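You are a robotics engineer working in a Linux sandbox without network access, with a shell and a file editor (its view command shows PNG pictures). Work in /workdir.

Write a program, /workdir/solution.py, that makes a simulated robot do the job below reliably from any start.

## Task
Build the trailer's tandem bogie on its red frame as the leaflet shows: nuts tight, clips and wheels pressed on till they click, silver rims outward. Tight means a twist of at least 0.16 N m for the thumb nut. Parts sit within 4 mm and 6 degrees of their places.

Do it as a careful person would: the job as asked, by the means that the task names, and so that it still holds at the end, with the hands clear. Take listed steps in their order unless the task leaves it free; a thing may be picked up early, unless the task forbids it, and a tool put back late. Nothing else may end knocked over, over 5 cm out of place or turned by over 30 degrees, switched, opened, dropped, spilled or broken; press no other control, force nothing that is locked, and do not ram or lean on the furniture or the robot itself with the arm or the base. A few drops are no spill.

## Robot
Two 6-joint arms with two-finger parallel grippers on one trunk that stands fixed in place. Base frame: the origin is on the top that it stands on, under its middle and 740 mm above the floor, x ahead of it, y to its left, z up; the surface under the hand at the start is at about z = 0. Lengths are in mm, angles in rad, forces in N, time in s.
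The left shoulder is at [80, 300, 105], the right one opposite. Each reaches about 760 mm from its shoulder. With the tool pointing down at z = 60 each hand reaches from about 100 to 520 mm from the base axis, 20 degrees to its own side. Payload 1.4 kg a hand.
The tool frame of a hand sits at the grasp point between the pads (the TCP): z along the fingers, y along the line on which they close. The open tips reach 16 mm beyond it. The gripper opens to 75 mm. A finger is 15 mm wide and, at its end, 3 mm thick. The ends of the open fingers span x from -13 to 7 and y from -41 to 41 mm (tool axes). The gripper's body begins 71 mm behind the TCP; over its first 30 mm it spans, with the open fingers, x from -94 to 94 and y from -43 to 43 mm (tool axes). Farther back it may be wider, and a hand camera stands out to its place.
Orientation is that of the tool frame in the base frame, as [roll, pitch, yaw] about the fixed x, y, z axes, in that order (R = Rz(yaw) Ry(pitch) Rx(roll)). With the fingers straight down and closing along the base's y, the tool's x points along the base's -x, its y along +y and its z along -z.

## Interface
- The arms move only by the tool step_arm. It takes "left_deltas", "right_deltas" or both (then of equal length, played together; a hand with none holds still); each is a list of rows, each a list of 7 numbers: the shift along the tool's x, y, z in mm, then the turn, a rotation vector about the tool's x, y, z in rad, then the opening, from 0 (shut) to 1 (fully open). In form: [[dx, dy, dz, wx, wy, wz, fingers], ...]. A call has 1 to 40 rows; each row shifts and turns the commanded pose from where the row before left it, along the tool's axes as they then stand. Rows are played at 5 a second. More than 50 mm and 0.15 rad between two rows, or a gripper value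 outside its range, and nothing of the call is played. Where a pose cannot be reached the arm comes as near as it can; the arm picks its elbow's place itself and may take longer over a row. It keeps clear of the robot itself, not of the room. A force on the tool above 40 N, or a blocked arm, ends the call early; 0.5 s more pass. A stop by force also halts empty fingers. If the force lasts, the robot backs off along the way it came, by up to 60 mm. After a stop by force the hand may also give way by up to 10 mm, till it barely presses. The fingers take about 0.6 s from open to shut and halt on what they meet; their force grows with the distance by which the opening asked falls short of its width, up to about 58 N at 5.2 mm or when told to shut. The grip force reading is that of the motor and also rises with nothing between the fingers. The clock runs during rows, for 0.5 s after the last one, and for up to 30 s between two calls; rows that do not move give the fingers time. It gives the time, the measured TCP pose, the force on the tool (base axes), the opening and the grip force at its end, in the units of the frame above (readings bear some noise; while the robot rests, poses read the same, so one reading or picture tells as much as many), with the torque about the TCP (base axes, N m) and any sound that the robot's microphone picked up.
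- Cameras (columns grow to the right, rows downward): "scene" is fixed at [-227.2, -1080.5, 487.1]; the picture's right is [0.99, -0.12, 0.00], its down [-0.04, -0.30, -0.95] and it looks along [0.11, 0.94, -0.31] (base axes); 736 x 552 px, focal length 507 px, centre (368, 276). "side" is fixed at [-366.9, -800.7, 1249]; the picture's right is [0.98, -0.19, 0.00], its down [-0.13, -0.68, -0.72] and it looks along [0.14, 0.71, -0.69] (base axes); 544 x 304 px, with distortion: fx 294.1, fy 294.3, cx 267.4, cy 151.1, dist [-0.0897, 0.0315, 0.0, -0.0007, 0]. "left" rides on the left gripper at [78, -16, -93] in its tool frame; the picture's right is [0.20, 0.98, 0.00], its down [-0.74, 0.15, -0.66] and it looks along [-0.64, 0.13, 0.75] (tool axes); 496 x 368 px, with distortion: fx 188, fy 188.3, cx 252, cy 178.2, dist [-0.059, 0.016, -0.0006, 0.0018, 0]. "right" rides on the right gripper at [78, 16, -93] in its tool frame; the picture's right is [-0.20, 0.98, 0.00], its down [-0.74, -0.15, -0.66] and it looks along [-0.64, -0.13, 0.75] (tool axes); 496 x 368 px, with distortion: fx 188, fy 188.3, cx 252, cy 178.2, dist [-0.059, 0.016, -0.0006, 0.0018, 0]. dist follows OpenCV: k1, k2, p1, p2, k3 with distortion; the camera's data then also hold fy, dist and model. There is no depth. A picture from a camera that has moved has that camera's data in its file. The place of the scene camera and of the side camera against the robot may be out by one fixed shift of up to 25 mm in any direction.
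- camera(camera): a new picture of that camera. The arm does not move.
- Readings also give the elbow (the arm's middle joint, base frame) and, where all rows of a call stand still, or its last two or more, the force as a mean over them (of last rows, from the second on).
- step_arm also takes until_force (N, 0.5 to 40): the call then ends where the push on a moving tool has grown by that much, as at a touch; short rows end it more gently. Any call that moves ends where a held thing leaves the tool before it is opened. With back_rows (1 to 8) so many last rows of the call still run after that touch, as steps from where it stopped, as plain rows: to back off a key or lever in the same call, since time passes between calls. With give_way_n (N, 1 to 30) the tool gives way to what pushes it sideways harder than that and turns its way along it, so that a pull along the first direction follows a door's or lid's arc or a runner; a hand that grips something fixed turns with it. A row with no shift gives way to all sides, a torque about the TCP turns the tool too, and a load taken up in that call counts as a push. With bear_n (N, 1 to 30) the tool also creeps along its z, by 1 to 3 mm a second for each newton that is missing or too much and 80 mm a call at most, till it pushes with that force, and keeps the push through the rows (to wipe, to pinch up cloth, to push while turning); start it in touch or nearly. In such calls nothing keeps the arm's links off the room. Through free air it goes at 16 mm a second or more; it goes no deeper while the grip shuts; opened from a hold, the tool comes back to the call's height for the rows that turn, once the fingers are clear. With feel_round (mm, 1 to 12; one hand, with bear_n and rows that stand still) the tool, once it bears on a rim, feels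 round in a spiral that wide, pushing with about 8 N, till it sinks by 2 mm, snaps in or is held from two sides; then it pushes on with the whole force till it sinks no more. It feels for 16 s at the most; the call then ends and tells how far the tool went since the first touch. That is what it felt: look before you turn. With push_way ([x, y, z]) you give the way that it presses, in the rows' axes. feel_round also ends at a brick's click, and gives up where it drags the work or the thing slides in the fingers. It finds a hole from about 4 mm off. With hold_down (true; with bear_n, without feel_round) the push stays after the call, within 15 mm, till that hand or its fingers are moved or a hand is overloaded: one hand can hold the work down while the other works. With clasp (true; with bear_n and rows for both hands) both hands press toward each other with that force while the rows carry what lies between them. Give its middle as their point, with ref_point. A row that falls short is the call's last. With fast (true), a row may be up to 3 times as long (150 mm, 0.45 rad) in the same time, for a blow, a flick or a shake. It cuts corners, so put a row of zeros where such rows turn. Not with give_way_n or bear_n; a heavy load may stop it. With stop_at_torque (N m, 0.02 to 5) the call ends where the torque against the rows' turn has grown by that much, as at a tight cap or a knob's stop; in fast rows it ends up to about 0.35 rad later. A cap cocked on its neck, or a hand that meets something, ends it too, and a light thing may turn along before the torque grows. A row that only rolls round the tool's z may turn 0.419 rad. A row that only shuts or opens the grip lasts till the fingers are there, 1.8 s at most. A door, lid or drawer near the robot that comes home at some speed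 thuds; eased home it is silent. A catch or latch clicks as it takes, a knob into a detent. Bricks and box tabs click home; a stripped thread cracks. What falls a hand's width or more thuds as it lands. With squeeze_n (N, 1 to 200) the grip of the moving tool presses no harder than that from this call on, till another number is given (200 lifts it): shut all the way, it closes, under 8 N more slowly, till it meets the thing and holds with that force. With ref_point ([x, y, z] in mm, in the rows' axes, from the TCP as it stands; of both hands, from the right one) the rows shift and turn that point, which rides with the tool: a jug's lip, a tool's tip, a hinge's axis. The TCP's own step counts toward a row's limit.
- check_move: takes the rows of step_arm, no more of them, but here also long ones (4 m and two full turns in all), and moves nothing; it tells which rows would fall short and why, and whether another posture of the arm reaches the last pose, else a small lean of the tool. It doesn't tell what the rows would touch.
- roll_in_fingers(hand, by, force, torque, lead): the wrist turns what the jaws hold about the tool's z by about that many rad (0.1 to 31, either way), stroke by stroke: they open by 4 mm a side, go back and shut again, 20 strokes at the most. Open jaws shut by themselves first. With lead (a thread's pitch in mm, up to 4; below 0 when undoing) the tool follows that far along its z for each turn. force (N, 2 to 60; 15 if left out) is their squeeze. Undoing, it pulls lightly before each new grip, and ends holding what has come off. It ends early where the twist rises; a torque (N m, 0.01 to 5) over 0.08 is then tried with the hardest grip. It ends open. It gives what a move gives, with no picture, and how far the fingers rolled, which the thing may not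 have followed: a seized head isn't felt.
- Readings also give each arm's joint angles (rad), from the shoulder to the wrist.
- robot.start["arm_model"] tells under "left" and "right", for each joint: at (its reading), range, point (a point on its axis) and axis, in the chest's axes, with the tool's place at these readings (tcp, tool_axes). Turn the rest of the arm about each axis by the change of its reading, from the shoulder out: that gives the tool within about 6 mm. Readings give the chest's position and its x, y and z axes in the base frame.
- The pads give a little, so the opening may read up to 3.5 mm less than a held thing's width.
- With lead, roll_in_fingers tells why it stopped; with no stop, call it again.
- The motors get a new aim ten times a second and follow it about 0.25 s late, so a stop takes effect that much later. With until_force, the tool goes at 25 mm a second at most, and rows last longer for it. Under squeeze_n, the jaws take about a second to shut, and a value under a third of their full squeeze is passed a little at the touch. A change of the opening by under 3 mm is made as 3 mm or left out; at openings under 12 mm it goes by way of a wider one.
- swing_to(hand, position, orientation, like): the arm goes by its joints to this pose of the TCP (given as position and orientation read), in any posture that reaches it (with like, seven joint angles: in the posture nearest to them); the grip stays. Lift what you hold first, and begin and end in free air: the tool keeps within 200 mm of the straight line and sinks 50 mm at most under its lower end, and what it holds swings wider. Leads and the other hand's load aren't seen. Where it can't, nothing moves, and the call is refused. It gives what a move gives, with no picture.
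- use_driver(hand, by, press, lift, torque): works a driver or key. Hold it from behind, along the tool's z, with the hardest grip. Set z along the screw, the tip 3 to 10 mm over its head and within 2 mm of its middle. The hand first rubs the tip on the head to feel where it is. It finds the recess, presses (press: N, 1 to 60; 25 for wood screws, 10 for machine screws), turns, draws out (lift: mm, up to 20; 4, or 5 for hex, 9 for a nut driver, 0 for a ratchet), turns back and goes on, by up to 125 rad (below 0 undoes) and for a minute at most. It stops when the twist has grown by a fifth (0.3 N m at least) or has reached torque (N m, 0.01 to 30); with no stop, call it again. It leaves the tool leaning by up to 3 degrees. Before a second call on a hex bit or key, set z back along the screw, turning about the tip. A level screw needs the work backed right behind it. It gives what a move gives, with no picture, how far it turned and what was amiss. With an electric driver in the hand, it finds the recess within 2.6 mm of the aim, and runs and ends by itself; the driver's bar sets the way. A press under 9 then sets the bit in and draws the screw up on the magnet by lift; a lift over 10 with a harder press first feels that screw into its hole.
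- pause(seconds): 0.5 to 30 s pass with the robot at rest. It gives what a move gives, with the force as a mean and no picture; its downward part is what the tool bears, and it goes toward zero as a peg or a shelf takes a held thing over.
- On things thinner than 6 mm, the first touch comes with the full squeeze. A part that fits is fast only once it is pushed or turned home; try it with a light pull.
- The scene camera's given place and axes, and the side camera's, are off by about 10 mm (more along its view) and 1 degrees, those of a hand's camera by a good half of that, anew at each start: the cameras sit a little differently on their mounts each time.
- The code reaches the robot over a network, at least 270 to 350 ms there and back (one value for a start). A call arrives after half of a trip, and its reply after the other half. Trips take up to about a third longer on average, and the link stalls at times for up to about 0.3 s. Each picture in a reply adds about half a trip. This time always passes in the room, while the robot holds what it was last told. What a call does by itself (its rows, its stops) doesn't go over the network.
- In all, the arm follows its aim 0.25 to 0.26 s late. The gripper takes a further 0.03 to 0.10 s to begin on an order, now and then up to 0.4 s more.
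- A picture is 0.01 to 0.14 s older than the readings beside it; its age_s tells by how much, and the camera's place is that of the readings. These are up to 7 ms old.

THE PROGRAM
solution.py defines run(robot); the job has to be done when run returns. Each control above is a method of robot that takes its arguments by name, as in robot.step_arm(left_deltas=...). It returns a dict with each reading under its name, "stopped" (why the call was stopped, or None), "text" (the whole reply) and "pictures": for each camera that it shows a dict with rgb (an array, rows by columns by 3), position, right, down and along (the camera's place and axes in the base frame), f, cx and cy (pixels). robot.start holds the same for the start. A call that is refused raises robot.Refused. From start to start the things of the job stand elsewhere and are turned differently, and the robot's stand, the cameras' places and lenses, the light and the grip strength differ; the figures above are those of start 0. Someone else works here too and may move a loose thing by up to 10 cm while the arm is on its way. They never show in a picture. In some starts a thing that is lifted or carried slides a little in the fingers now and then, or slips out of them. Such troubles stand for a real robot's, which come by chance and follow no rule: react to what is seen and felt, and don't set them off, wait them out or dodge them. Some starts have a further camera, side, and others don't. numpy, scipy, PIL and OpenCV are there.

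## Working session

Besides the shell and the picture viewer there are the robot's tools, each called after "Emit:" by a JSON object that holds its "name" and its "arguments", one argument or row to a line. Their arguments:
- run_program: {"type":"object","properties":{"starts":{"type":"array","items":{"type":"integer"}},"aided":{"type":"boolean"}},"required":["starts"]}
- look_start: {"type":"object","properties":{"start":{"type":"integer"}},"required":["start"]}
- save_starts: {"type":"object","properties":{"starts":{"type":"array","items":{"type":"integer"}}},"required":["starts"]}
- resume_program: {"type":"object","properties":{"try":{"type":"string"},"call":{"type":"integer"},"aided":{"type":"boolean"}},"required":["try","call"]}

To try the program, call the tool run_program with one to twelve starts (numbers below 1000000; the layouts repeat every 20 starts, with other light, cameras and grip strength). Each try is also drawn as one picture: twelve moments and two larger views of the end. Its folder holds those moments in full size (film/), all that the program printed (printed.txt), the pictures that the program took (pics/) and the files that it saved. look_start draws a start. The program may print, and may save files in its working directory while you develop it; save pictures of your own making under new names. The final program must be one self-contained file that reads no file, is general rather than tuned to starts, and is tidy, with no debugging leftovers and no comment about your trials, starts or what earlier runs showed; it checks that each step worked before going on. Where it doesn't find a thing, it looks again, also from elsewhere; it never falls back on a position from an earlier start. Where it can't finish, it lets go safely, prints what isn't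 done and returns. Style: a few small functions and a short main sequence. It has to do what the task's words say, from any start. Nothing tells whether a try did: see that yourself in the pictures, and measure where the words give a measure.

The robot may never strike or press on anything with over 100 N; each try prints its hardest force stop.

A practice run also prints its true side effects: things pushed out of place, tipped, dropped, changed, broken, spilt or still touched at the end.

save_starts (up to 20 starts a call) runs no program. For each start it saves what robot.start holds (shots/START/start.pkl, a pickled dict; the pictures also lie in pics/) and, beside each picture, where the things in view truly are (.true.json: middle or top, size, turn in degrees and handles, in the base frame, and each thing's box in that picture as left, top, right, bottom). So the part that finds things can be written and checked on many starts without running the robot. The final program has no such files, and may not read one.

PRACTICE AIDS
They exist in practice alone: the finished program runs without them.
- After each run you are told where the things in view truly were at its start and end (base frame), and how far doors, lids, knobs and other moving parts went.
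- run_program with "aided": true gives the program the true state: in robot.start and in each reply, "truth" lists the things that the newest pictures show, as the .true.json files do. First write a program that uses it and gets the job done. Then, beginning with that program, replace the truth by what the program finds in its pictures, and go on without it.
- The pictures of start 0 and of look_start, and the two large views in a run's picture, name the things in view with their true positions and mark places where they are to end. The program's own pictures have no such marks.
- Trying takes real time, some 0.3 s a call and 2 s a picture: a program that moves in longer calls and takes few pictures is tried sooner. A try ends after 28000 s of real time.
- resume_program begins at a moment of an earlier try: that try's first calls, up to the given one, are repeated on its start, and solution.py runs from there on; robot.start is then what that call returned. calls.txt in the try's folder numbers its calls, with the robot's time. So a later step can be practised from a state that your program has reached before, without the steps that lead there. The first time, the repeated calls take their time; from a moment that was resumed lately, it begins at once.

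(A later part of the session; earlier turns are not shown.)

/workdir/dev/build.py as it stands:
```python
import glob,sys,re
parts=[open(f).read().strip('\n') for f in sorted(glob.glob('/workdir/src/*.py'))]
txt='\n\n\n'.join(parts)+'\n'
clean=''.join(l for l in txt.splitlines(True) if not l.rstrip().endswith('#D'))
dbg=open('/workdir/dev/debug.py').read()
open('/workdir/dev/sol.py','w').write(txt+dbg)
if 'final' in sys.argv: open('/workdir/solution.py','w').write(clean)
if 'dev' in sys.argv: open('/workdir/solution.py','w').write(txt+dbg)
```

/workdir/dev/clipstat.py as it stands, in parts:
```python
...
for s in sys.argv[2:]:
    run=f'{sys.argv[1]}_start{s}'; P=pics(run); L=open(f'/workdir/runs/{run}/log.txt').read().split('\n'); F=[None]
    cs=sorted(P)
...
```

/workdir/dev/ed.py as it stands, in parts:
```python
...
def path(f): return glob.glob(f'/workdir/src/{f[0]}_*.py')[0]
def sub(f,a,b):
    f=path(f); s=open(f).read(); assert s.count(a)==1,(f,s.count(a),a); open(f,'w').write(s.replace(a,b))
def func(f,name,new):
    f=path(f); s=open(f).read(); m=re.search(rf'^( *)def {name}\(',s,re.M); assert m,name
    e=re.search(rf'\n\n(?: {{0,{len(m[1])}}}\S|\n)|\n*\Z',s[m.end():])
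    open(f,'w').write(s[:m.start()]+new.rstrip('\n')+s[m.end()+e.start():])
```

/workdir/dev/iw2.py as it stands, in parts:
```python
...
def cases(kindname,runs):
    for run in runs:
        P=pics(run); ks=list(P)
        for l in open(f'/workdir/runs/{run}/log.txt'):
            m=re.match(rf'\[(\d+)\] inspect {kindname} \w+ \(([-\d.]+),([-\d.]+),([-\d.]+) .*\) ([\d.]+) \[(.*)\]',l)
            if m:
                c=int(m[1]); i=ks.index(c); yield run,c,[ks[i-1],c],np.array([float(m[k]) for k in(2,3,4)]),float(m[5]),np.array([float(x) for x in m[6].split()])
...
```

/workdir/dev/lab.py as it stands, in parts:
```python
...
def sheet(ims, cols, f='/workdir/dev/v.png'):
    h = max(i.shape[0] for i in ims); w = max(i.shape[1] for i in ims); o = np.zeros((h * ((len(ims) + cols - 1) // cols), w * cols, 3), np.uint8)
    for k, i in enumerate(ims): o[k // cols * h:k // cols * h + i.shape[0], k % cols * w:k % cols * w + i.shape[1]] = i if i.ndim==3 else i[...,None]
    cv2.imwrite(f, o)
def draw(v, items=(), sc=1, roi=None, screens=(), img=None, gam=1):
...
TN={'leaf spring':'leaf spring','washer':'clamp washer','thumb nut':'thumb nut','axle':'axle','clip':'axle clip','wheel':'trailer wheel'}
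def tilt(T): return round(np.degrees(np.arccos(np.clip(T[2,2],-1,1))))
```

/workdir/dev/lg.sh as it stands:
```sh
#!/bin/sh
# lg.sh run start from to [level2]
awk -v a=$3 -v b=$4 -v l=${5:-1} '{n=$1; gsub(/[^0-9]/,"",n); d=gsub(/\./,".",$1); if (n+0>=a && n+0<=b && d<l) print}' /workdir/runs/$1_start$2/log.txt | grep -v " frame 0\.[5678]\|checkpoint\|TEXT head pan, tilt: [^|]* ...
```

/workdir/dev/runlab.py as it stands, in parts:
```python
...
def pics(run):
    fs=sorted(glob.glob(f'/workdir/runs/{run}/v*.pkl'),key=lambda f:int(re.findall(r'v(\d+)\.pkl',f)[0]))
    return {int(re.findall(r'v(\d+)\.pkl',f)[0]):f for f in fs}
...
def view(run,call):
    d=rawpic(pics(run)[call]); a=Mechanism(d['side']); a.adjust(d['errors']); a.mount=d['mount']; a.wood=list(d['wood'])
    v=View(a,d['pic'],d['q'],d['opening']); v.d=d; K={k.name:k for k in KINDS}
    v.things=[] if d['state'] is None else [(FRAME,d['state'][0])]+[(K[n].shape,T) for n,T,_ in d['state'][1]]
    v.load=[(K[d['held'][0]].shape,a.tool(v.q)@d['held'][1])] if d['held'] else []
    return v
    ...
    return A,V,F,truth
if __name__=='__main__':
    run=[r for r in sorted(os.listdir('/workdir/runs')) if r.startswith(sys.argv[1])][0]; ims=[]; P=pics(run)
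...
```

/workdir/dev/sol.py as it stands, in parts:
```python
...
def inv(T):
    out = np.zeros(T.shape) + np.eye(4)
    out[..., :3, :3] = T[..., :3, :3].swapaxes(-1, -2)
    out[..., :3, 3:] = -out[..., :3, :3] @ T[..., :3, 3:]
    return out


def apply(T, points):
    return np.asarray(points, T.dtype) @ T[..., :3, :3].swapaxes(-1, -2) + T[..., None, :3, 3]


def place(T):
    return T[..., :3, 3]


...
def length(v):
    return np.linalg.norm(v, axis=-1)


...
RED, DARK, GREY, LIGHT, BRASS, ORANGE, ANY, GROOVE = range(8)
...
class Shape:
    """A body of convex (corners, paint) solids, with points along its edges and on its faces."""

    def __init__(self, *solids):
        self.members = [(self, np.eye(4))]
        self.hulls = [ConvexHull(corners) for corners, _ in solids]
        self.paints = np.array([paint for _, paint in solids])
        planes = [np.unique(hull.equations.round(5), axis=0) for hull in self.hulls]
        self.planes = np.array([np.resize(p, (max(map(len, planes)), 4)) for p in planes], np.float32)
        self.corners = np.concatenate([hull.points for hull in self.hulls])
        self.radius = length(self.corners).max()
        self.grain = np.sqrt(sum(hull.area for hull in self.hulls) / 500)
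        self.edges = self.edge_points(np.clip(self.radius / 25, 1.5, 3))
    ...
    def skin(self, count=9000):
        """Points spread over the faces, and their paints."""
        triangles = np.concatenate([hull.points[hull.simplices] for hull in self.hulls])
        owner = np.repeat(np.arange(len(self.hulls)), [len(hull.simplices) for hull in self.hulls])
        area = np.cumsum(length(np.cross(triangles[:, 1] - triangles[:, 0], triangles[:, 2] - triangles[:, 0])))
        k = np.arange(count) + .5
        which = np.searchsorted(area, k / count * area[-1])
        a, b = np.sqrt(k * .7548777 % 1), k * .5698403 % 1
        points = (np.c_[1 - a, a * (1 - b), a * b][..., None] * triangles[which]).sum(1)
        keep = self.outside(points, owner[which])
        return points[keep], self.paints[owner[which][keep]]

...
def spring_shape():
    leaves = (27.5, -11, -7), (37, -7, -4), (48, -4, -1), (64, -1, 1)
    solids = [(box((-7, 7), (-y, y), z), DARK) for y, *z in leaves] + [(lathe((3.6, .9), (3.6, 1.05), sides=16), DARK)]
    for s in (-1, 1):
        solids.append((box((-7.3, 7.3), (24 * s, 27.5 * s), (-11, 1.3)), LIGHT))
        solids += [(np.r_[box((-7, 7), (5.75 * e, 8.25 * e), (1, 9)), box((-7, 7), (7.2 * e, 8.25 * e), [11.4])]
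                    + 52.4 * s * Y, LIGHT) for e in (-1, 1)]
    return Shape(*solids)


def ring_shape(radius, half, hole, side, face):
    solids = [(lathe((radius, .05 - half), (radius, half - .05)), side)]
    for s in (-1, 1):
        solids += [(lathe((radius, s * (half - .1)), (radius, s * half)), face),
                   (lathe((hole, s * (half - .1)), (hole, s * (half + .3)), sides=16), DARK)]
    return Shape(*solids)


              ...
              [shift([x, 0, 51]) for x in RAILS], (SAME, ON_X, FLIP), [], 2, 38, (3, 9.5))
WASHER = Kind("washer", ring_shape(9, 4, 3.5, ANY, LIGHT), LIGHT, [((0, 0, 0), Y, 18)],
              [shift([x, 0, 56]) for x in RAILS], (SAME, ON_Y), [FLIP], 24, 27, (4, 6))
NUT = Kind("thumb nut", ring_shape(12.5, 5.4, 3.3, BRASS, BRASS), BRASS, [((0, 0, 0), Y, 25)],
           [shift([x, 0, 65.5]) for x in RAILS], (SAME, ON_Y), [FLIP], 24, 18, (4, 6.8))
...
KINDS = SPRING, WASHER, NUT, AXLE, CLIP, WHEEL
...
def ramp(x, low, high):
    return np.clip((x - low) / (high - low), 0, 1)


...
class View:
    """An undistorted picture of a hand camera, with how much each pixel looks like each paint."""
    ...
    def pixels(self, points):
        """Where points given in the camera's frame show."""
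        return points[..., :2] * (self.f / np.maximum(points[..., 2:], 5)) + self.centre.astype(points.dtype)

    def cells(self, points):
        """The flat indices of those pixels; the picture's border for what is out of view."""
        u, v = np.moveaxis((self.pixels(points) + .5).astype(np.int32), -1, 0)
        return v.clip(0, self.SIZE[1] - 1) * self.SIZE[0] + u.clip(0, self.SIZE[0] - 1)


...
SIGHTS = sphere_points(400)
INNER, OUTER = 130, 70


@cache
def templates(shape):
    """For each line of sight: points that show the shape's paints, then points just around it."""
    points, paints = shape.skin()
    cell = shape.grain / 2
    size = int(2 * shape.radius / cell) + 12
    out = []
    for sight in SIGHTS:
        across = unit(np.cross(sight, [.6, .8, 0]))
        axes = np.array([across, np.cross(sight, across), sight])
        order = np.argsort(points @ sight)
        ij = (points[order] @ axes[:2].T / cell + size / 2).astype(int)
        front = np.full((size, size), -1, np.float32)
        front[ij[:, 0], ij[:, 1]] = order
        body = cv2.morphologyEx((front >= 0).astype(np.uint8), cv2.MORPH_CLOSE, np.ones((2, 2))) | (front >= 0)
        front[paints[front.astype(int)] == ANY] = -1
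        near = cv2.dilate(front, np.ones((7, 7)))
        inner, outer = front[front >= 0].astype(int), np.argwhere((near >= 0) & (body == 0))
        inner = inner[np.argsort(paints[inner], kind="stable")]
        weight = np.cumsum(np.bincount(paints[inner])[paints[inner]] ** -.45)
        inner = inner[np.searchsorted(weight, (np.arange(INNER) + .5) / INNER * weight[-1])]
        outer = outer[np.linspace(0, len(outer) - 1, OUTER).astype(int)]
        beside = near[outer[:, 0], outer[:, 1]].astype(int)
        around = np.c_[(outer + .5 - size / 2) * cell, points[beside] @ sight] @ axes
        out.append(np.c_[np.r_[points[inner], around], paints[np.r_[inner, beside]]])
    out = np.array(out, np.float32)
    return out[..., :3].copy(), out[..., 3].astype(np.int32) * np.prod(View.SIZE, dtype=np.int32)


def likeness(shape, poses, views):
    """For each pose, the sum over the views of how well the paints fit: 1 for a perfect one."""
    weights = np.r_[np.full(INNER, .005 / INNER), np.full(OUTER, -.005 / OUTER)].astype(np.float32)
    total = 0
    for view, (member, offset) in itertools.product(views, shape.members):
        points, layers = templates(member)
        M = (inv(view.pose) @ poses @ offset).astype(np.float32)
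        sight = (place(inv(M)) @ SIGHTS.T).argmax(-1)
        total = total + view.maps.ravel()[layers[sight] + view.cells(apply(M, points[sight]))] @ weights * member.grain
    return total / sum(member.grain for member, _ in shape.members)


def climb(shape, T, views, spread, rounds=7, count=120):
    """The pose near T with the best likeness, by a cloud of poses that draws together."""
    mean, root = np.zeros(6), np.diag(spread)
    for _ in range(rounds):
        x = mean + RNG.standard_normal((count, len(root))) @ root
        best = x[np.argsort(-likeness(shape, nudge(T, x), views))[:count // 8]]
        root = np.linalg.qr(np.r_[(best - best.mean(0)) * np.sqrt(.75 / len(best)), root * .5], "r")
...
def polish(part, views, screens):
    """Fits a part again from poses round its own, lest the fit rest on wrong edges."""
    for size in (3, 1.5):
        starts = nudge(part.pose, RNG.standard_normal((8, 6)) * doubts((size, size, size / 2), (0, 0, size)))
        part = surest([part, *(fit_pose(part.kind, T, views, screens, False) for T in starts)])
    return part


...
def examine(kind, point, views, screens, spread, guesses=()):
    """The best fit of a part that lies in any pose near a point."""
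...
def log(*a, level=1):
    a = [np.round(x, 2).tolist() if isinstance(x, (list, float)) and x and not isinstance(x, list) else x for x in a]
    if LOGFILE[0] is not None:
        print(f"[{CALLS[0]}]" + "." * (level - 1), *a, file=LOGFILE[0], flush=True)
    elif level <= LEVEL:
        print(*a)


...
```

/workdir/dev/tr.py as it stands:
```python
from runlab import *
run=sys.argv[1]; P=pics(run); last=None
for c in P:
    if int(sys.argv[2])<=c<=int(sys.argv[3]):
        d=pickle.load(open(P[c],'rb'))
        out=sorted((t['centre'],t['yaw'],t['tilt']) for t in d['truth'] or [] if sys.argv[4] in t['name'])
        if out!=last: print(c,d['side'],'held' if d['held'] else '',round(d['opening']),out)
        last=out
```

View /workdir/dev/v.png

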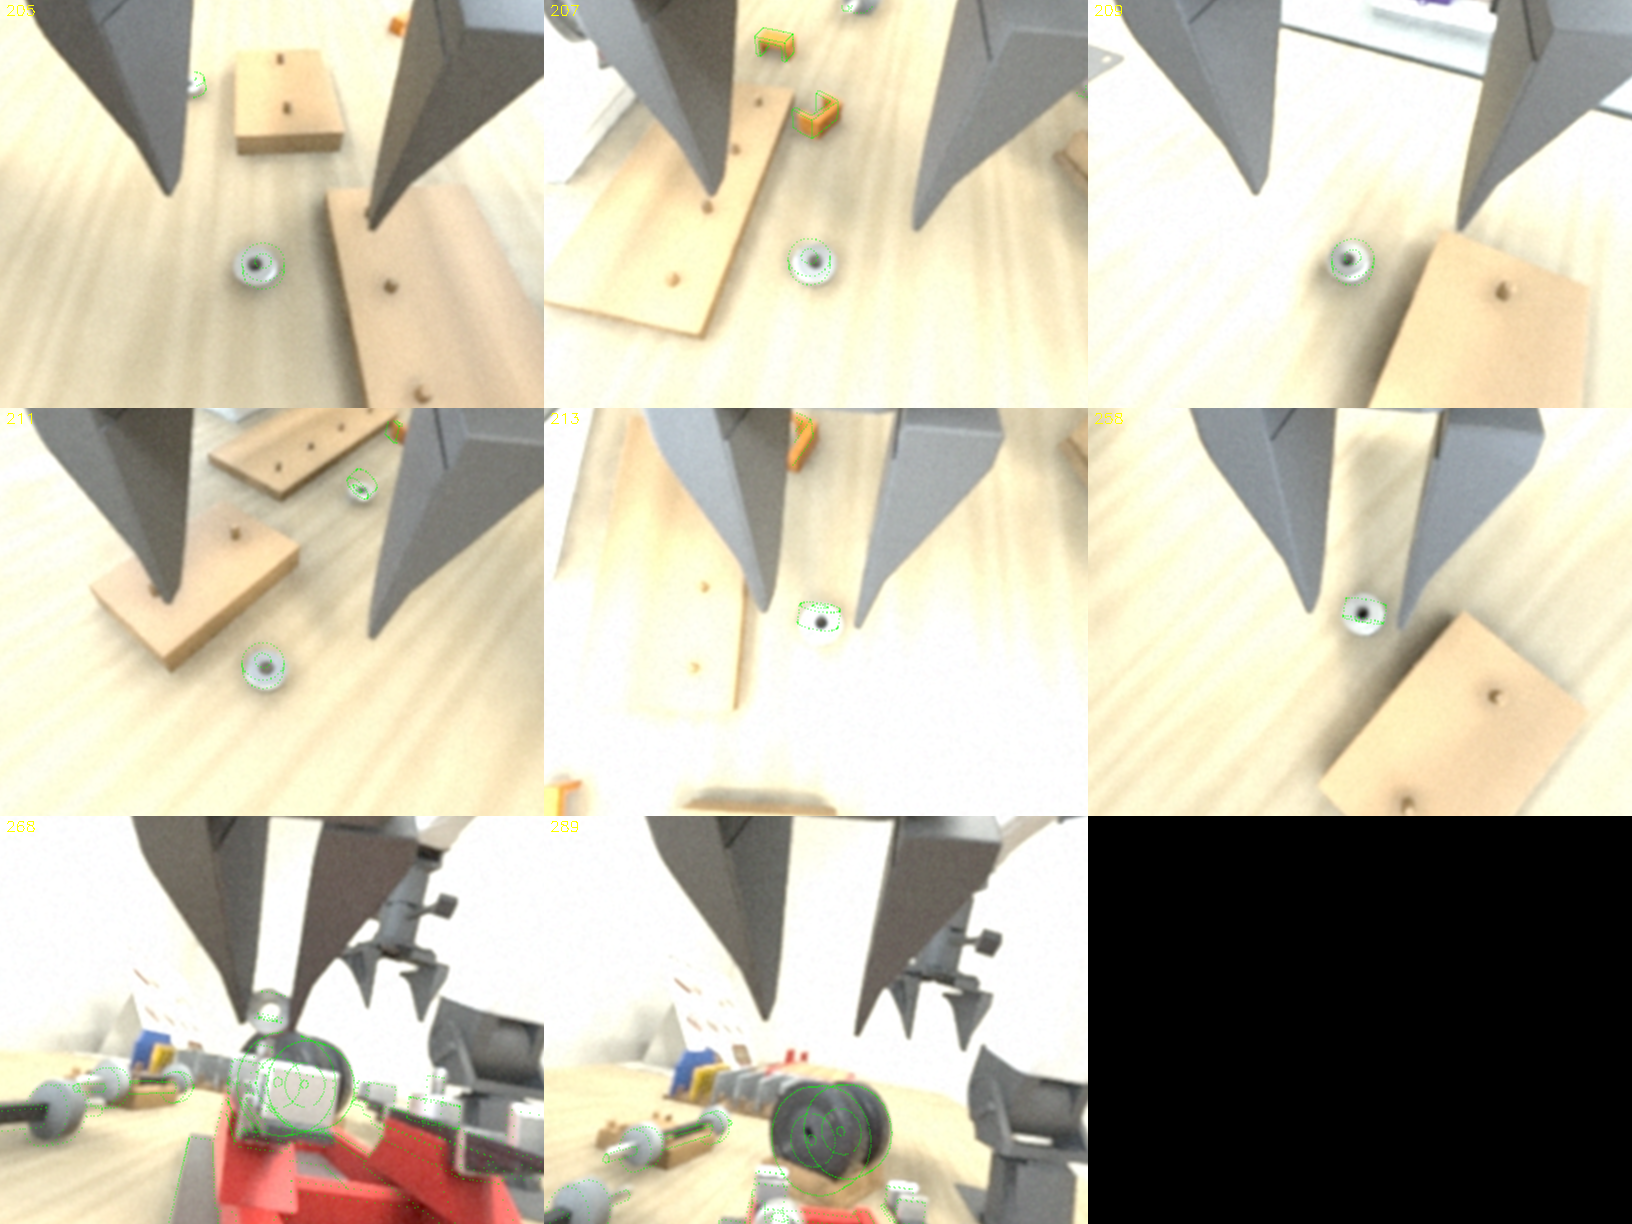

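```bash
cd /workdir/dev; cat lab.py | head -60; cat st.py | head -40
```

```text
import sys,time,pickle,glob; sys.path.insert(0,'/workdir/dev')
from sol import *
import sol
np.set_printoptions(precision=2, suppress=True, linewidth=200)
def sheet(ims, cols, f='/workdir/dev/v.png'):
    h = max(i.shape[0] for i in ims); w = max(i.shape[1] for i in ims); o = np.zeros((h * ((len(ims) + cols - 1) // cols), w * cols, 3), np.uint8)
    for k, i in enumerate(ims): o[k // cols * h:k // cols * h + i.shape[0], k % cols * w:k % cols * w + i.shape[1]] = i if i.ndim==3 else i[...,None]
    cv2.imwrite(f, o)
def draw(v, items=(), sc=1, roi=None, screens=(), img=None, gam=1):
    im = v.rgb[:, :, ::-1] if img is None else img
    if gam!=1: im=(255*(im/255)**gam).astype(np.uint8)
    im = cv2.resize(im, None, fx=sc, fy=sc, interpolation=cv2.INTER_CUBIC); U=[]
    for m, T in items:
        uv = outline(m, T, v, screens)[1]; U.append(v.pixels(place(inv(v.pose)@T)))
        for p in uv: cv2.circle(im, tuple(int(round(x)) for x in (p + .5) * sc - .5), 1 if sc>7 else 0, (0, 255, 0), -1)
    if roi is not None:
        c = U[0] if len(roi) == 2 else roi[2:]
        im = cv2.getRectSubPix(im, (int(roi[0] * sc), int(roi[1] * sc)), tuple(float(int(x * sc)) for x in c))
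    return im[::-1, ::-1].copy()
def oldlog(path):
    L=pickle.load(open(path,'rb')); arms={s:Mechanism(s) for s in('left','right')}
    V=[View(arms[e[1]],e[3],arms[e[1]].read_joints(e[4])[1],e[4][e[1]+'_opening']) for e in L if e[0]=='pic']
    for v,e in zip(V,[e for e in L if e[0]=='pic']): v.tag=e[2]
    return arms,V,L[-1][1]
STARTS=[0,2,5,6,8,11,14,15,18]
def survey(s):
    import os
    arms,V,truth=oldlog(f'/workdir/runs/007_start{s}/log.pkl'); A=list(arms.values()); f=f'/workdir/dev/cal{s}.pkl'
    if not os.path.exists(f):
        F=calibrate(A,V); pickle.dump(([(a.errors,a.mount) for a in A],F),open(f,'wb'))
    cal,F=pickle.load(open(f,'rb'))
    for a,(e,m) in zip(A,cal): a.adjust(e); a.mount=m
    for v in V: v.develop()
    return A,V,F,truth
def painted(v):
    col=np.array([[0,0,255],[0,0,0],[255,128,0],[255,255,255],[0,255,255],[0,128,255]],float); im=np.full(v.rgb.shape,(60,110,60),float)
    for k in (2,0,1,3,4,5):
        w=((v.maps[k]+100.)/200*v.clear)[...,None]; im=im*(1-w)+w*col[k]
    return im.astype(np.uint8)
def align(F,truth):
    tr=[x for x in truth if 'frame' in x['name']][0]; c=[F@turn(Z,k*np.pi)@inv(lying(*tr['centre'][:2],tr['yaw']*DEG)) for k in(0,1)]
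    return max(c,key=lambda T:T[0,0])
TN={'leaf spring':'leaf spring','washer':'clamp washer','thumb nut':'thumb nut','axle':'axle','clip':'axle clip','wheel':'trailer wheel'}
def tilt(T): return round(np.degrees(np.arccos(np.clip(T[2,2],-1,1))))
from runlab import *
def state(run,call):
    fs={int(re.findall(r's(\d+)\.pkl',f)[0]):f for f in glob.glob(f'/workdir/runs/{run}/s[0-9]*.pkl')}; c=max(k for k in fs if k<=call)
    return load_state(fs[c],None)
def hmap(b,c,r=(200,220)):
    H=np.maximum(b.terrain,stamp(b.things())); im=cv2.applyColorMap(np.minimum(H.astype(int)*4,255).astype(np.uint8),cv2.COLORMAP_TURBO)
    if c is None: return im[150:950,100:1400][::-1,::-1].copy()
    i,j=(np.array(c[:2])-MAP_CORNER).astype(int); return im[i-r[0]:i+r[0],j-r[1]:j+r[1]][::-1,::-1].copy()
```

```bash
cd /workdir/dev; W=170 ./lg.sh 041 34 120 420 | grep -v "choose\|route" | head -70; python tr.py 041_start34 120 900 washer | head -30
```

```text
[122] inspect washer left (552.6,499.1,6.3 yaw 93 z [-0.0, 0.0, 1.0]) 0.76 [-0.5 0.7 -0.4]
[125] hover washer 0.78 [0.7 1.2 0.5] [0. -0.2 -0. ] (549.6,498.1,18.4 yaw -162 z [0.33, 0.1, -0.94])
[134] gripped 2.3 15.5 [0.6 0. 2.3]
[137] load 0.8 [0.1 0.2 1.6] [0. -4.3 -0. ] 15.5
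[151] led in washer 0 0 0.5 [-0.1 0.1 0.5] [1.1, -2.1, 0.7] (161.3,-16.8,71.0 yaw 105 z [0.07, -0.27, -0.96])
[155] SEATED washer 0 (0.71, [-0.0, 1.0, -0.0]) (0.42, [-0.0, 0.0, 6.0])
[160] inspect washer right (567.8,-59.4,7.1 yaw -84 z [-0.96, -0.09, -0.25]) 0.4 [3.2 1.2 -9.1]
[160] TROUBLE the washer isn't where it was
[170] searched washer [('(549.2,181.8,9.3 yaw 84 z [0.99, -0.1, 0.07])', np.float64(0.49))]
[170] slanted 108.3 Grip(width=np.float64(23.0), mounts=False, slant=np.float64(0.7853981633974483))
[175] inspect washer left (552.3,166.8,9.7 yaw 52 z [0.78, -0.62, 0.0]) 0.4 [3.2 -15.1 0.4]
[175] TROUBLE the washer isn't where it was
[187] searched washer [('(613.1,-74.6,18.3 yaw -34 z [-0.56, -0.83, 0.08])', np.float64(0.44))]
[187] slanted 56.2 Grip(width=np.float64(23.0), mounts=False, slant=np.float64(0.2617993877991494))
[192] inspect washer right (611.2,-64.7,5.5 yaw 96 z [0.52, 0.06, 0.85]) 0.3 [-1.9 9.9 -12.8]
[192] TROUBLE the washer isn't where it was
[205] searched washer []
[205] TROUBLE no washer is to be seen
[254] searched washer [('(418.9,167.6,8.3 yaw 87 z [0.63, -0.04, 0.77])', np.float64(0.47))]
[259] inspect washer left (422.6,167.7,6.8 yaw 96 z [0.48, 0.05, 0.87]) 0.48 [3.7 0.1 -1.5]
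[262] hover washer 0.51 [-0.6 0.2 -0.2] [0. 0. -0.1] (423.4,167.8,18.9 yaw -174 z [0.02, 0.0, -1.0])
[271] TROUBLE the fingers met something
[277] inspect washer left (421.8,168.5,7.9 yaw 96 z [0.44, 0.05, 0.9]) 0.5 [-0.2 0.6 1.2]
[279] hover washer 0.48 [0. -0.2 -0. ] [0. -0.1 -0.1] (422.0,169.9,19.8 yaw 173 z [0.06, -0.12, -0.99])
[287] TROUBLE the fingers met something
[293] inspect washer left (422.2,167.8,7.7 yaw 82 z [0.47, -0.06, 0.88]) 0.54 [0.4 -0.5 -0.2]
[295] hover washer 0.48 [0.6 -0.3 0. ] [-0.1 0.1 0.7] (421.2,169.8,20.2 yaw 160 z [0.16, -0.19, -0.97])
[304] TROUBLE the fingers met something
[310] inspect washer left (422.1,167.8,7.2 yaw 107 z [0.48, 0.14, 0.86]) 0.48 [-0.7 0.3 -0.4]
[313] hover washer 0.42 [-0.3 0.2 0. ] [0. 0. -0.4] (423.6,166.9,19.2 yaw -151 z [-0.05, 0.12, -0.99])
[321] TROUBLE the fingers met something
[327] inspect washer left (421.6,167.5,9.5 yaw 45 z [0.7, -0.71, -0.0]) 0.51 [-0.1 -0.6 2.3]
[329] hover washer 0.32 [-0.5 0. 0.4] [-0.1 -0.1 0.4] (415.0,170.6,22.1 yaw 122 z [0.59, -0.32, -0.74])
[337] gripped 1.3 7.1 [0.4 0. 1.4]
[338] TROUBLE the grip on the washer is wrong
[344] inspect washer left (427.0,174.8,13.9 yaw -45 z [-0.71, -0.71, 0.0]) 0.48 [5.8 7.4 4. ]
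[348] hover washer 0.57 [-0.1 -0.9 0.1] [0. -0. 1.6] (422.1,170.0,23.8 yaw 45 z [0.35, 0.35, -0.87])
[360] gripped 3.3 0.0 [-3.1 0. 3.5]
[361] TROUBLE the grip on the washer is wrong
[368] inspect washer left (419.4,157.1,8.9 yaw 123 z [0.74, 0.47, 0.49]) 0.43 [-7.5 -16.9 -5.1]
[371] hover washer 0.21 [-0.1 0. -0. ] [0. -0. -0.] (420.3,162.7,23.1 yaw -166 z [0.0, -0.45, -0.89])
[371] TROUBLE the washer has moved
[377] inspect washer left (422.3,155.2,5.9 yaw 19 z [0.0, 0.0, 1.0]) 0.44 [3. -1.9 -3. ]
[379] hover washer 0.36 [-0.2 -0.3 0.2] [0.1 -0.1 -0. ] (423.0,156.0,17.9 yaw -131 z [-0.0, -0.0, -1.0])
[388] TROUBLE the fingers met something
[395] inspect washer left (419.5,155.0,9.5 yaw 2 z [0.03, -0.67, 0.75]) 0.51 [-2.6 0.1 3.4]
[398] hover washer 0.42 [0.1 -0.1 -0.1] [0.1 0. 0.1] (418.3,151.4,20.9 yaw 106 z [0.12, 0.22, -0.97])
[407] gripped 3.0 15.5 [-0.8 0. 2.9]
[416] load 0.62 [-1. -0. -0.5] [0. 2.9 -0. ] 15.5
120 left  75 [([425.0, 161.0, 8.0], -85.0, 90), ([563.0, 489.0, 4.0], 177.0, 0)]
137 left held 16 [([164.0, -21.0, 84.0], 81.0, 0), ([425.0, 161.0, 8.0], -85.0, 90)]
155 left  32 [([165.0, -21.0, 56.0], 81.0, 0), ([425.0, 161.0, 8.0], -85.0, 90)]
158 right  75 [([165.0, -21.0, 56.0], 81.0, 0)]
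166 right  75 [([165.0, -21.0, 56.0], 81.0, 0), ([425.0, 161.0, 8.0], -85.0, 90)]
168 right  75 [([165.0, -21.0, 56.0], 81.0, 0)]
173 left  75 []
175 left  75 [([425.0, 161.0, 8.0], -85.0, 90)]
209 left  0 [([165.0, -21.0, 56.0], 81.0, 0)]
213 left  0 [([425.0, 161.0, 8.0], -85.0, 90)]
215 left  0 [([165.0, -21.0, 56.0], 81.0, 0), ([425.0, 161.0, 8.0], -85.0, 90)]
219 left  0 []
221 left  0 [([425.0, 161.0, 8.0], -85.0, 90)]
223 left  0 [([165.0, -21.0, 56.0], 81.0, 0), ([425.0, 161.0, 8.0], -85.0, 90)]
229 left  0 [([165.0, -21.0, 56.0], 81.0, 0)]
232 right  0 [([165.0, -21.0, 56.0], 81.0, 0), ([425.0, 161.0, 8.0], -85.0, 90)]
242 right  0 [([165.0, -21.0, 56.0], 81.0, 0)]
245 right  0 [([165.0, -21.0, 56.0], 81.0, 0), ([425.0, 161.0, 8.0], -85.0, 90)]
342 left  75 [([165.0, -21.0, 56.0], 81.0, 0), ([430.0, 167.0, 8.0], -52.0, 90)]
366 left  75 [([165.0, -21.0, 56.0], 81.0, 0), ([425.0, 149.0, 8.0], 4.0, 90)]
416 left held 16 [([165.0, -21.0, 56.0], 81.0, 0), ([231.0, -22.0, 79.0], 25.0, 49)]
468 left held 16 [([165.0, -21.0, 56.0], 81.0, 0), ([232.0, -22.0, 78.0], 26.0, 44)]
549 left held 16 [([165.0, -21.0, 56.0], 81.0, 0), ([232.0, -18.0, 79.0], 15.0, 87)]
622 left  32 [([165.0, -21.0, 56.0], 81.0, 0), ([231.0, -16.0, 60.0], 14.0, 90)]
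796 left  39 [([165.0, -21.0, 56.0], 80.0, 0), ([231.0, -16.0, 60.0], 14.0, 90)]
834 left  39 [([165.0, -21.0, 56.0], 80.0, 0), ([329.0, -43.0, 4.0], 5.0, 180)]
847 left  39 [([165.0, -21.0, 56.0], 81.0, 0), ([329.0, -43.0, 4.0], 5.0, 180)]
```

```bash
cd /workdir/dev; cat > wcrop.py <<'E'
from runlab import *
def crop(v,p,sc=6,r=22,items=()):
    im=draw(v,items,sc=sc)[::-1,::-1]; c=(v.pixels(apply(inv(v.pose),[p])[0])+.5)*sc
    return cv2.getRectSubPix(np.ascontiguousarray(im),(2*r*sc,2*r*sc),tuple(map(float,c)))[::-1,::-1].copy()
if __name__=='__main__':
    ims=[]
    for a in sys.argv[1:]:
        run,calls=a.split(':'); run=[r for r in sorted(os.listdir('/workdir/runs')) if r.startswith(run)][0]; P=pics(run)
        for c in calls.split(','):
            c=min(P,key=lambda k:abs(k-int(c))); v=view(run,c)
            W=[T for s,T in v.things+v.load if s is WASHER.shape]
            T=min(W,key=lambda T:length(place(T)-place(v.pose)))
            im=crop(v,place(T)); cv2.putText(im,f'{run[-2:]}:{c}',(5,15),0,.5,(0,0,255)); ims.append(im)
    sheet(ims,6)
E
python wcrop.py 041_start34:257,259,262,275,277,279,291,293,325,327,342,344,366,368,393,395,416,468 041_start22:205,207,209,211,213,218,220,224,226,228,240,268
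```

```text
(no output)
```

View /workdir/dev/v.png

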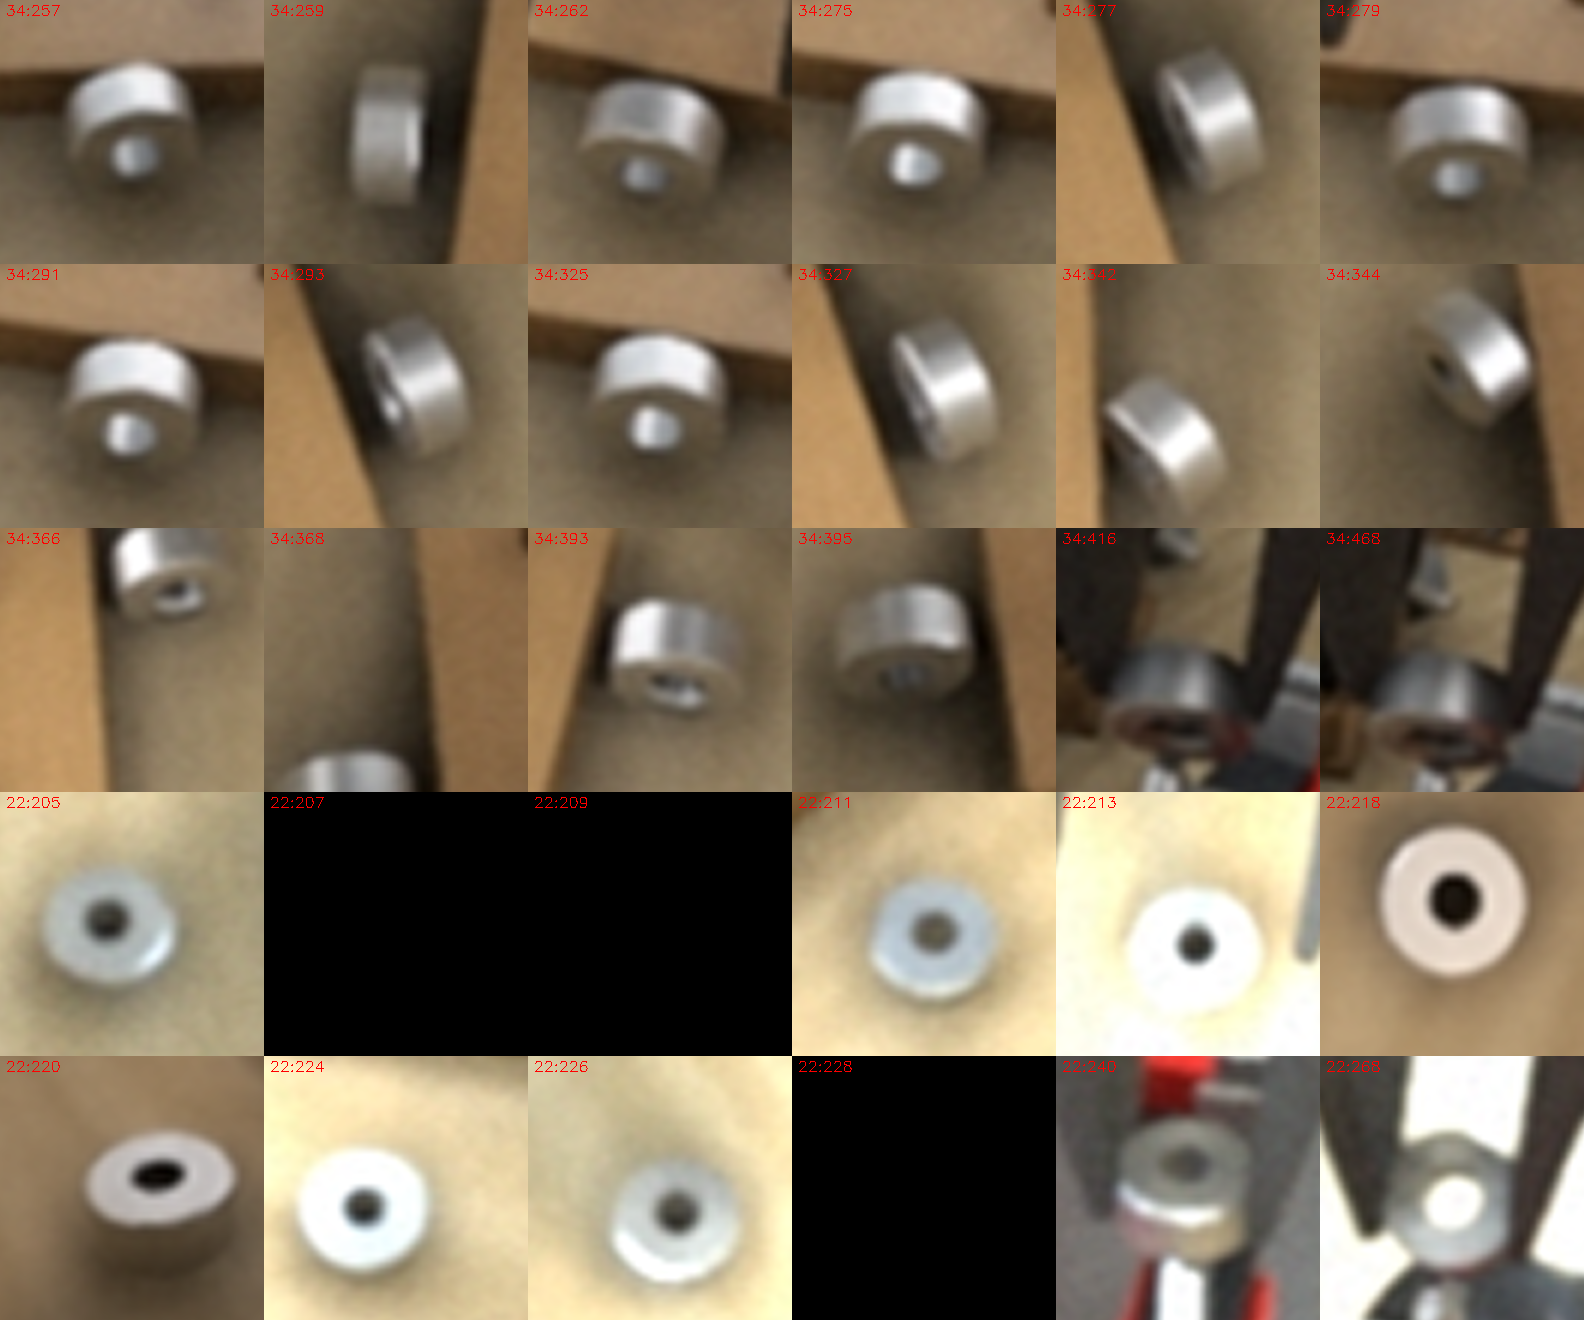

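```bash
cd /workdir/dev; ls ../runs | tr '\n' ' ' | cut -c1-1500; cat debug.py | head -70
```

```text
002_start0 003_start0 004_start0 004_start7 005_start0 006_start0 007_start0 007_start11 007_start14 007_start15 007_start18 007_start2 007_start5 007_start6 007_start8 008_start0 009_start0 010_start0 011_start0 012_start0 013_start0 014_start0 015_start0 016_start0 017_start0 018_start0 019_start0 020_start0 021_start0 022_start0 023_start0 024_start0 025_start0 026_start0 027_start0 027_start11 027_start5 028_start0 029_start0 030_start0 031_start0 032_start0 033_start0 033_start1 033_start13 033_start16 033_start3 033_start4 033_start6 033_start7 034_start0 034_start11 034_start12 034_start14 034_start15 034_start17 034_start2 034_start5 034_start8 034_start9 035_start11 036_start0 036_start3 036_start7 037_start7 038_start13 038_start4 039_start0 039_start13 039_start4 040_start1 040_start10 040_start13 040_start16 040_start18 040_start19 040_start3 040_start4 040_start6 040_start7 041_start20 041_start22 041_start25 041_start28 041_start29 041_start31 041_start32 041_start34 041_start35 041_start37 


import resource, os, pickle, time, json, traceback
np.set_printoptions(precision=1, suppress=True, linewidth=200)
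LEVEL = 1
CALLS = [0]
LOGFILE = [None]
PICS = [0]
CONFIG = json.load(open("/workdir/dev/config.json"))


def log(*a, level=1):
    a = [np.round(x, 2).tolist() if isinstance(x, (list, float)) and x and not isinstance(x, list) else x for x in a]
    if LOGFILE[0] is not None:
        print(f"[{CALLS[0]}]" + "." * (level - 1), *a, file=LOGFILE[0], flush=True)
    elif level <= LEVEL:
        print(*a)


def show(T):
    return f"({T[0, 3]:.1f},{T[1, 3]:.1f},{T[2, 3]:.1f} yaw {np.degrees(np.arctan2(T[1, 0], T[0, 0])):.0f} z {T[:3, 2].round(2).tolist()})"


def keep_picture(arm, reply):
    pic = dict(reply["pictures"][arm.side]); pic["rgb"] = cv2.imencode(".png", np.ascontiguousarray(pic["rgb"]))[1]
    b = BENCH[0]
    state = None if b is None else (b.frame, [(p.kind.name, p.pose, p.seat) for p in b.parts if p is not arm.part])
    pickle.dump(dict(call=CALLS[0], side=arm.side, pic=pic, q=arm.q, opening=arm.opening, errors=arm.errors, mount=arm.mount, wood=arm.wood[-30:],
                     held=(arm.part.kind.name, arm.held) if arm.part else None, state=state, truth=reply.get("truth")), open(f"v{CALLS[0]}.pkl", "wb"))


class Counting:
    def __init__(self, robot):
        self.robot, self.start, self.Refused = robot, robot.start, robot.Refused

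    def __getattr__(self, name):
        def call(**kw):
            CALLS[0] += 1
            r = getattr(self.robot, name)(**kw)
            ex = [l for l in r["text"].split("\n") if l.strip() and not l.startswith(("left_", "right_", "t:", "chest", "head pan", "stops so far")) and "joints allow" not in l]
            if ex and name != "camera" or r.get("heard"): log("TEXT", " | ".join(ex)[:220])
            CLOCK[0] = r.get("t", CLOCK[0])
            return r
        return call


BENCH = [None]
CLOCK = [0]
TROUBLES = [0]


def troubled():
    TROUBLES[0] += 1
    if TROUBLES[0] > CONFIG.get("troubles", 1e9): raise KeyboardInterrupt


class Saver(pickle.Pickler):
    def persistent_id(self, o):
        if isinstance(o, Counting): return "robot"
        if isinstance(o, Kind): return "K" + o.name
        if isinstance(o, Shape): return "S" + next(k.name for k in KINDS if k.shape is o)
        if isinstance(o, type) and o in (Bench, Arm, Part, Grip): return "C" + o.__name__
        if isinstance(o, Grip): return ("G", float(o.width), bool(o.mounts), float(o.slant))


def load_state(f, robot):
    class Loader(pickle.Unpickler):
        def persistent_load(self, i):
            if i == "robot": return robot
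            if i[0] == "G": return Grip(*i[1:])
```

```bash
cd /workdir/dev; cat > iset.py <<'E'
from runlab import *
def cases(name,runs):
    out=[]
    for run in runs:
        P=pics(run); ks=list(P)
        if not os.path.exists(f'/workdir/runs/{run}/log.txt'): continue
        for l in open(f'/workdir/runs/{run}/log.txt'):
            m=re.match(r'\[(\d+)\] inspect '+name+r' (\w+) \(([-\d.]+),([-\d.]+),([-\d.]+) .*\) ([\d.]+) \[(.*)\]',l)
            if not m or int(m[1]) not in P: continue
            c=int(m[1]); p=np.array(m.groups()[2:5],float)-np.array(m[7].split(),float); cs=ks[ks.index(c)-1:ks.index(c)+1]
            D=[pickle.load(open(P[k],'rb')) for k in cs]
            if D[0]['truth'] is None: continue
            prior=min((T for n,T,_ in D[1]['state'][1] if n==name),key=lambda T:length(place(T)-p))
            tr=[t for d in D for t in d['truth'] if t['name']==TN[name] and length(np.array(t['centre'])-p)<28]
            out.append(dict(run=run,calls=cs,prior=prior,truth=min(tr,key=lambda t:length(np.array(t['centre'])-p)) if tr else None,q=float(m[6])))
    return out
if __name__=='__main__':
    runs=[r for r in sorted(os.listdir('/workdir/runs')) if r[:3] in sys.argv[2:]]
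    C=cases(sys.argv[1],runs); pickle.dump(C,open(f'iset_{sys.argv[1]}.pkl','wb'))
    print(len(C),sum(c['truth'] is None for c in C),sum(c['truth'] is not None and 20<c['truth']['tilt']<160 for c in C))
E
python iset.py washer 033 034 040 041
cat > itest.py <<'E'
from runlab import *
name=sys.argv[1]; kind={k.name:k for k in KINDS}[name]; C=pickle.load(open(f'iset_{name}.pkl','rb')); half=int(sys.argv[2]); res=[]
for n,c in list(enumerate(C))[half::2]:
    V=[view(c['run'],k) for k in c['calls']]; p=place(c['prior']); scr=[(s,T) for s,T in V[1].things if length(place(T)-p)<s.radius+90 and length(place(T)-p)>.1]
    f=polish(examine(kind,p,V,scr,6+kind.shape.radius/8,[c['prior']]),V,scr); t=c['truth']
    tl=min(tilt(f.pose),180-tilt(f.pose))
    res.append((n,c['run'][1:3]+':'+c['run'][9:],c['calls'][1],round(float(f.quality),2),tl,None if t is None else min(t['tilt'],180-t['tilt']),f.pose,None if t is None else t['centre']))
pickle.dump(res,open(f'ires{half}.pkl','wb'))
E
cat > irep.py <<'E'
import pickle,numpy as np
R=sorted(pickle.load(open('ires0.pkl','rb'))+pickle.load(open('ires1.pkl','rb')),key=lambda r:r[0])
f=lambda r:f'{r[0]}={r[1]}@{r[2]} q{r[3]} t{r[4]}'
flat=[r for r in R if r[5] is not None and r[5]<20]; edge=[r for r in R if r[5] is not None and r[5]>=20]; ph=[r for r in R if r[5] is None]
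print('flat',len(flat),'q',np.percentile([r[3] for r in flat],[0,10,50,90]).round(2),'bad:','; '.join(f(r) for r in flat if r[4]>8 or r[3]<.5))
print('edge',len(edge),'; '.join(f(r)+f'/{r[5]} z{r[6][2,3]:.0f}' for r in edge))
print('phantom',len(ph),sorted(r[3] for r in ph))
E
export OMP_NUM_THREADS=1; time (python itest.py washer 0 & python itest.py washer 1; wait); python irep.py
```

```text
116 22 13
flat 81 q [0.54 0.7  0.81 0.87] bad: 71=41:22@211 q0.54 t90; 73=41:22@226 q0.55 t90
edge 13 27=34:14@172 q0.61 t90/90 z10; 28=34:14@179 q0.54 t90/90 z9; 29=34:14@192 q0.59 t90/90 z10; 74=41:22@299 q0.5 t0/90 z47; 103=41:34@259 q0.48 t61/90 z9; 104=41:34@277 q0.5 t28/90 z8; 105=41:34@293 q0.53 t30/90 z8; 106=41:34@310 q0.47 t28/90 z8; 107=41:34@327 q0.51 t28/90 z8; 108=41:34@344 q0.5 t90/90 z16; 109=41:34@368 q0.44 t90/90 z15; 110=41:34@377 q0.46 t43/90 z8; 111=41:34@395 q0.5 t38/90 z8
phantom 22 [0.0, 0.0, 0.01, 0.03, 0.18, 0.22, 0.26, 0.26, 0.3, 0.31, 0.33, 0.35, 0.37, 0.37, 0.39, 0.42, 0.42, 0.45, 0.45, 0.53, 0.76, 0.85]
real	0m34.044s
user	1m6.510s
sys	0m0.290s
```

```bash
cd /workdir/dev; cat ed.py; cat > p1.py <<'E'
from ed import *
sub('b','''    """A body of convex (corners, paint) solids, with points along its edges and on its faces."""

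    def __init__(self, *solids):
        self.members = [(self, np.eye(4))]''','''    """A body of convex (corners, paint) solids, with points along its edges and on its faces."""

    def __init__(self, *solids, mirror=False):
        self.members, self.mirror = [(self, np.eye(4))], mirror''')
sub('b','''        """Points spread over the faces, and their paints."""''','''        """Points spread over the faces, their paints and their normals."""''')
sub('b','''        return points[keep], self.paints[owner[which][keep]]''','''        normals = np.concatenate([hull.equations[:, :3] for hull in self.hulls])
        return points[keep], self.paints[owner[which][keep]], normals[which][keep]''')
sub('b','''def ring_shape(radius, half, hole, side, face):''','''def ring_shape(radius, half, hole, side, face, mirror):''')
sub('b','''sides=16), DARK)]
    return Shape(*solids)


def axle_shape''','''sides=16), DARK)]
    return Shape(*solids, mirror=mirror)


def axle_shape''')
sub('b','ring_shape(9, 4, 3.5, ANY, LIGHT)','ring_shape(9, 4, 3.5, ANY, LIGHT, True)')
sub('b','ring_shape(12.5, 5.4, 3.3, BRASS, BRASS)','ring_shape(12.5, 5.4, 3.3, BRASS, BRASS, False)')
sub('c','''    """For each line of sight: points that show the shape's paints, then points just around it."""
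    points, paints = shape.skin()
''','''    """For each line of sight: points that show the shape's paints, then points just around it; and what they mirror."""
    points, paints, normals = shape.skin()
    paints = np.where(shape.mirror & (paints == ANY), LIGHT, paints)
''')
sub('c','''        out.append(np.c_[np.r_[points[inner], around], paints[np.r_[inner, beside]]])
    out = np.array(out, np.float32)
    return out[..., :3].copy(), out[..., 3].astype(np.int32) * np.prod(View.SIZE, dtype=np.int32)
''','''        both = np.r_[inner, beside]
        out.append(np.c_[np.r_[points[inner], around], paints[both], 2 * normals[both] * (normals[both] @ sight)[:, None] - sight])
    out = np.array(out, np.float32)
    return out[..., :3].copy(), out[..., 3].astype(np.int32), out[..., 4:]
''')
func('c','likeness','''def likeness(shape, poses, views):
    """For each pose, the sum over the views of how well the paints fit: 1 for a perfect one.

    A mirror shows its paint only where it reflects what is overhead; elsewhere it looks like the table."""
    total = 0
    for view, (member, offset) in itertools.product(views, shape.members):
        points, paints, glints = templates(member)
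        M = (inv(view.pose) @ poses @ offset).astype(np.float32)
        sight = (place(inv(M)) @ SIGHTS.T).argmax(-1)
        fits = view.maps.ravel()[paints[sight] * view.clear.size + view.cells(apply(M, points[sight]))]
        shows, lacks = WITHIN, 1 - WITHIN
        if member.mirror:
            shows = WITHIN * ramp((glints[sight] @ (poses @ offset)[:, 2, :3, None])[..., 0], GL0, GL1)
            lacks = (1 - shows) * (paints[sight] == LIGHT)
        weights = shows / (shows.sum(-1, keepdims=True) + 1) - lacks / lacks.sum(-1, keepdims=True)
        total = total + (fits * weights).sum(-1) / 200 * member.grain
    return total / sum(member.grain for member, _ in shape.members)
''')
sub('c','INNER, OUTER = 130, 70\n','INNER, OUTER = 130, 70\nWITHIN = (np.arange(INNER + OUTER) < INNER).astype(np.float32)\nGL0, GL1 = -.2, .3\n')
E
python p1.py; python build.py; export OMP_NUM_THREADS=1; time (python itest.py washer 0 & python itest.py washer 1; wait); python irep.py
```

```text
import re,glob
def path(f): return glob.glob(f'/workdir/src/{f[0]}_*.py')[0]
def sub(f,a,b):
    f=path(f); s=open(f).read(); assert s.count(a)==1,(f,s.count(a),a); open(f,'w').write(s.replace(a,b))
def func(f,name,new):
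    f=path(f); s=open(f).read(); m=re.search(rf'^( *)def {name}\(',s,re.M); assert m,name
    e=re.search(rf'\n\n(?: {{0,{len(m[1])}}}\S|\n)|\n*\Z',s[m.end():])
    open(f,'w').write(s[:m.start()]+new.rstrip('\n')+s[m.end()+e.start():])
flat 81 q [0.49 0.67 0.78 0.84] bad: 38=34:8@174 q0.56 t37; 71=41:22@211 q0.49 t47; 73=41:22@226 q0.5 t52
edge 13 27=34:14@172 q0.81 t90/90 z10; 28=34:14@179 q0.78 t90/90 z9; 29=34:14@192 q0.85 t90/90 z10; 74=41:22@299 q0.31 t0/90 z57; 103=41:34@259 q0.77 t90/90 z9; 104=41:34@277 q0.8 t90/90 z8; 105=41:34@293 q0.8 t90/90 z8; 106=41:34@310 q0.76 t90/90 z9; 107=41:34@327 q0.79 t90/90 z8; 108=41:34@344 q0.76 t90/90 z7; 109=41:34@368 q0.41 t90/90 z27; 110=41:34@377 q0.71 t90/90 z9; 111=41:34@395 q0.73 t90/90 z8
phantom 22 [0.05, 0.05, 0.05, 0.06, 0.19, 0.2, 0.26, 0.3, 0.31, 0.31, 0.32, 0.35, 0.36, 0.38, 0.43, 0.44, 0.46, 0.53, 0.57, 0.61, 0.78, 0.82]
real	0m36.754s
user	1m11.162s
sys	0m0.354s
```

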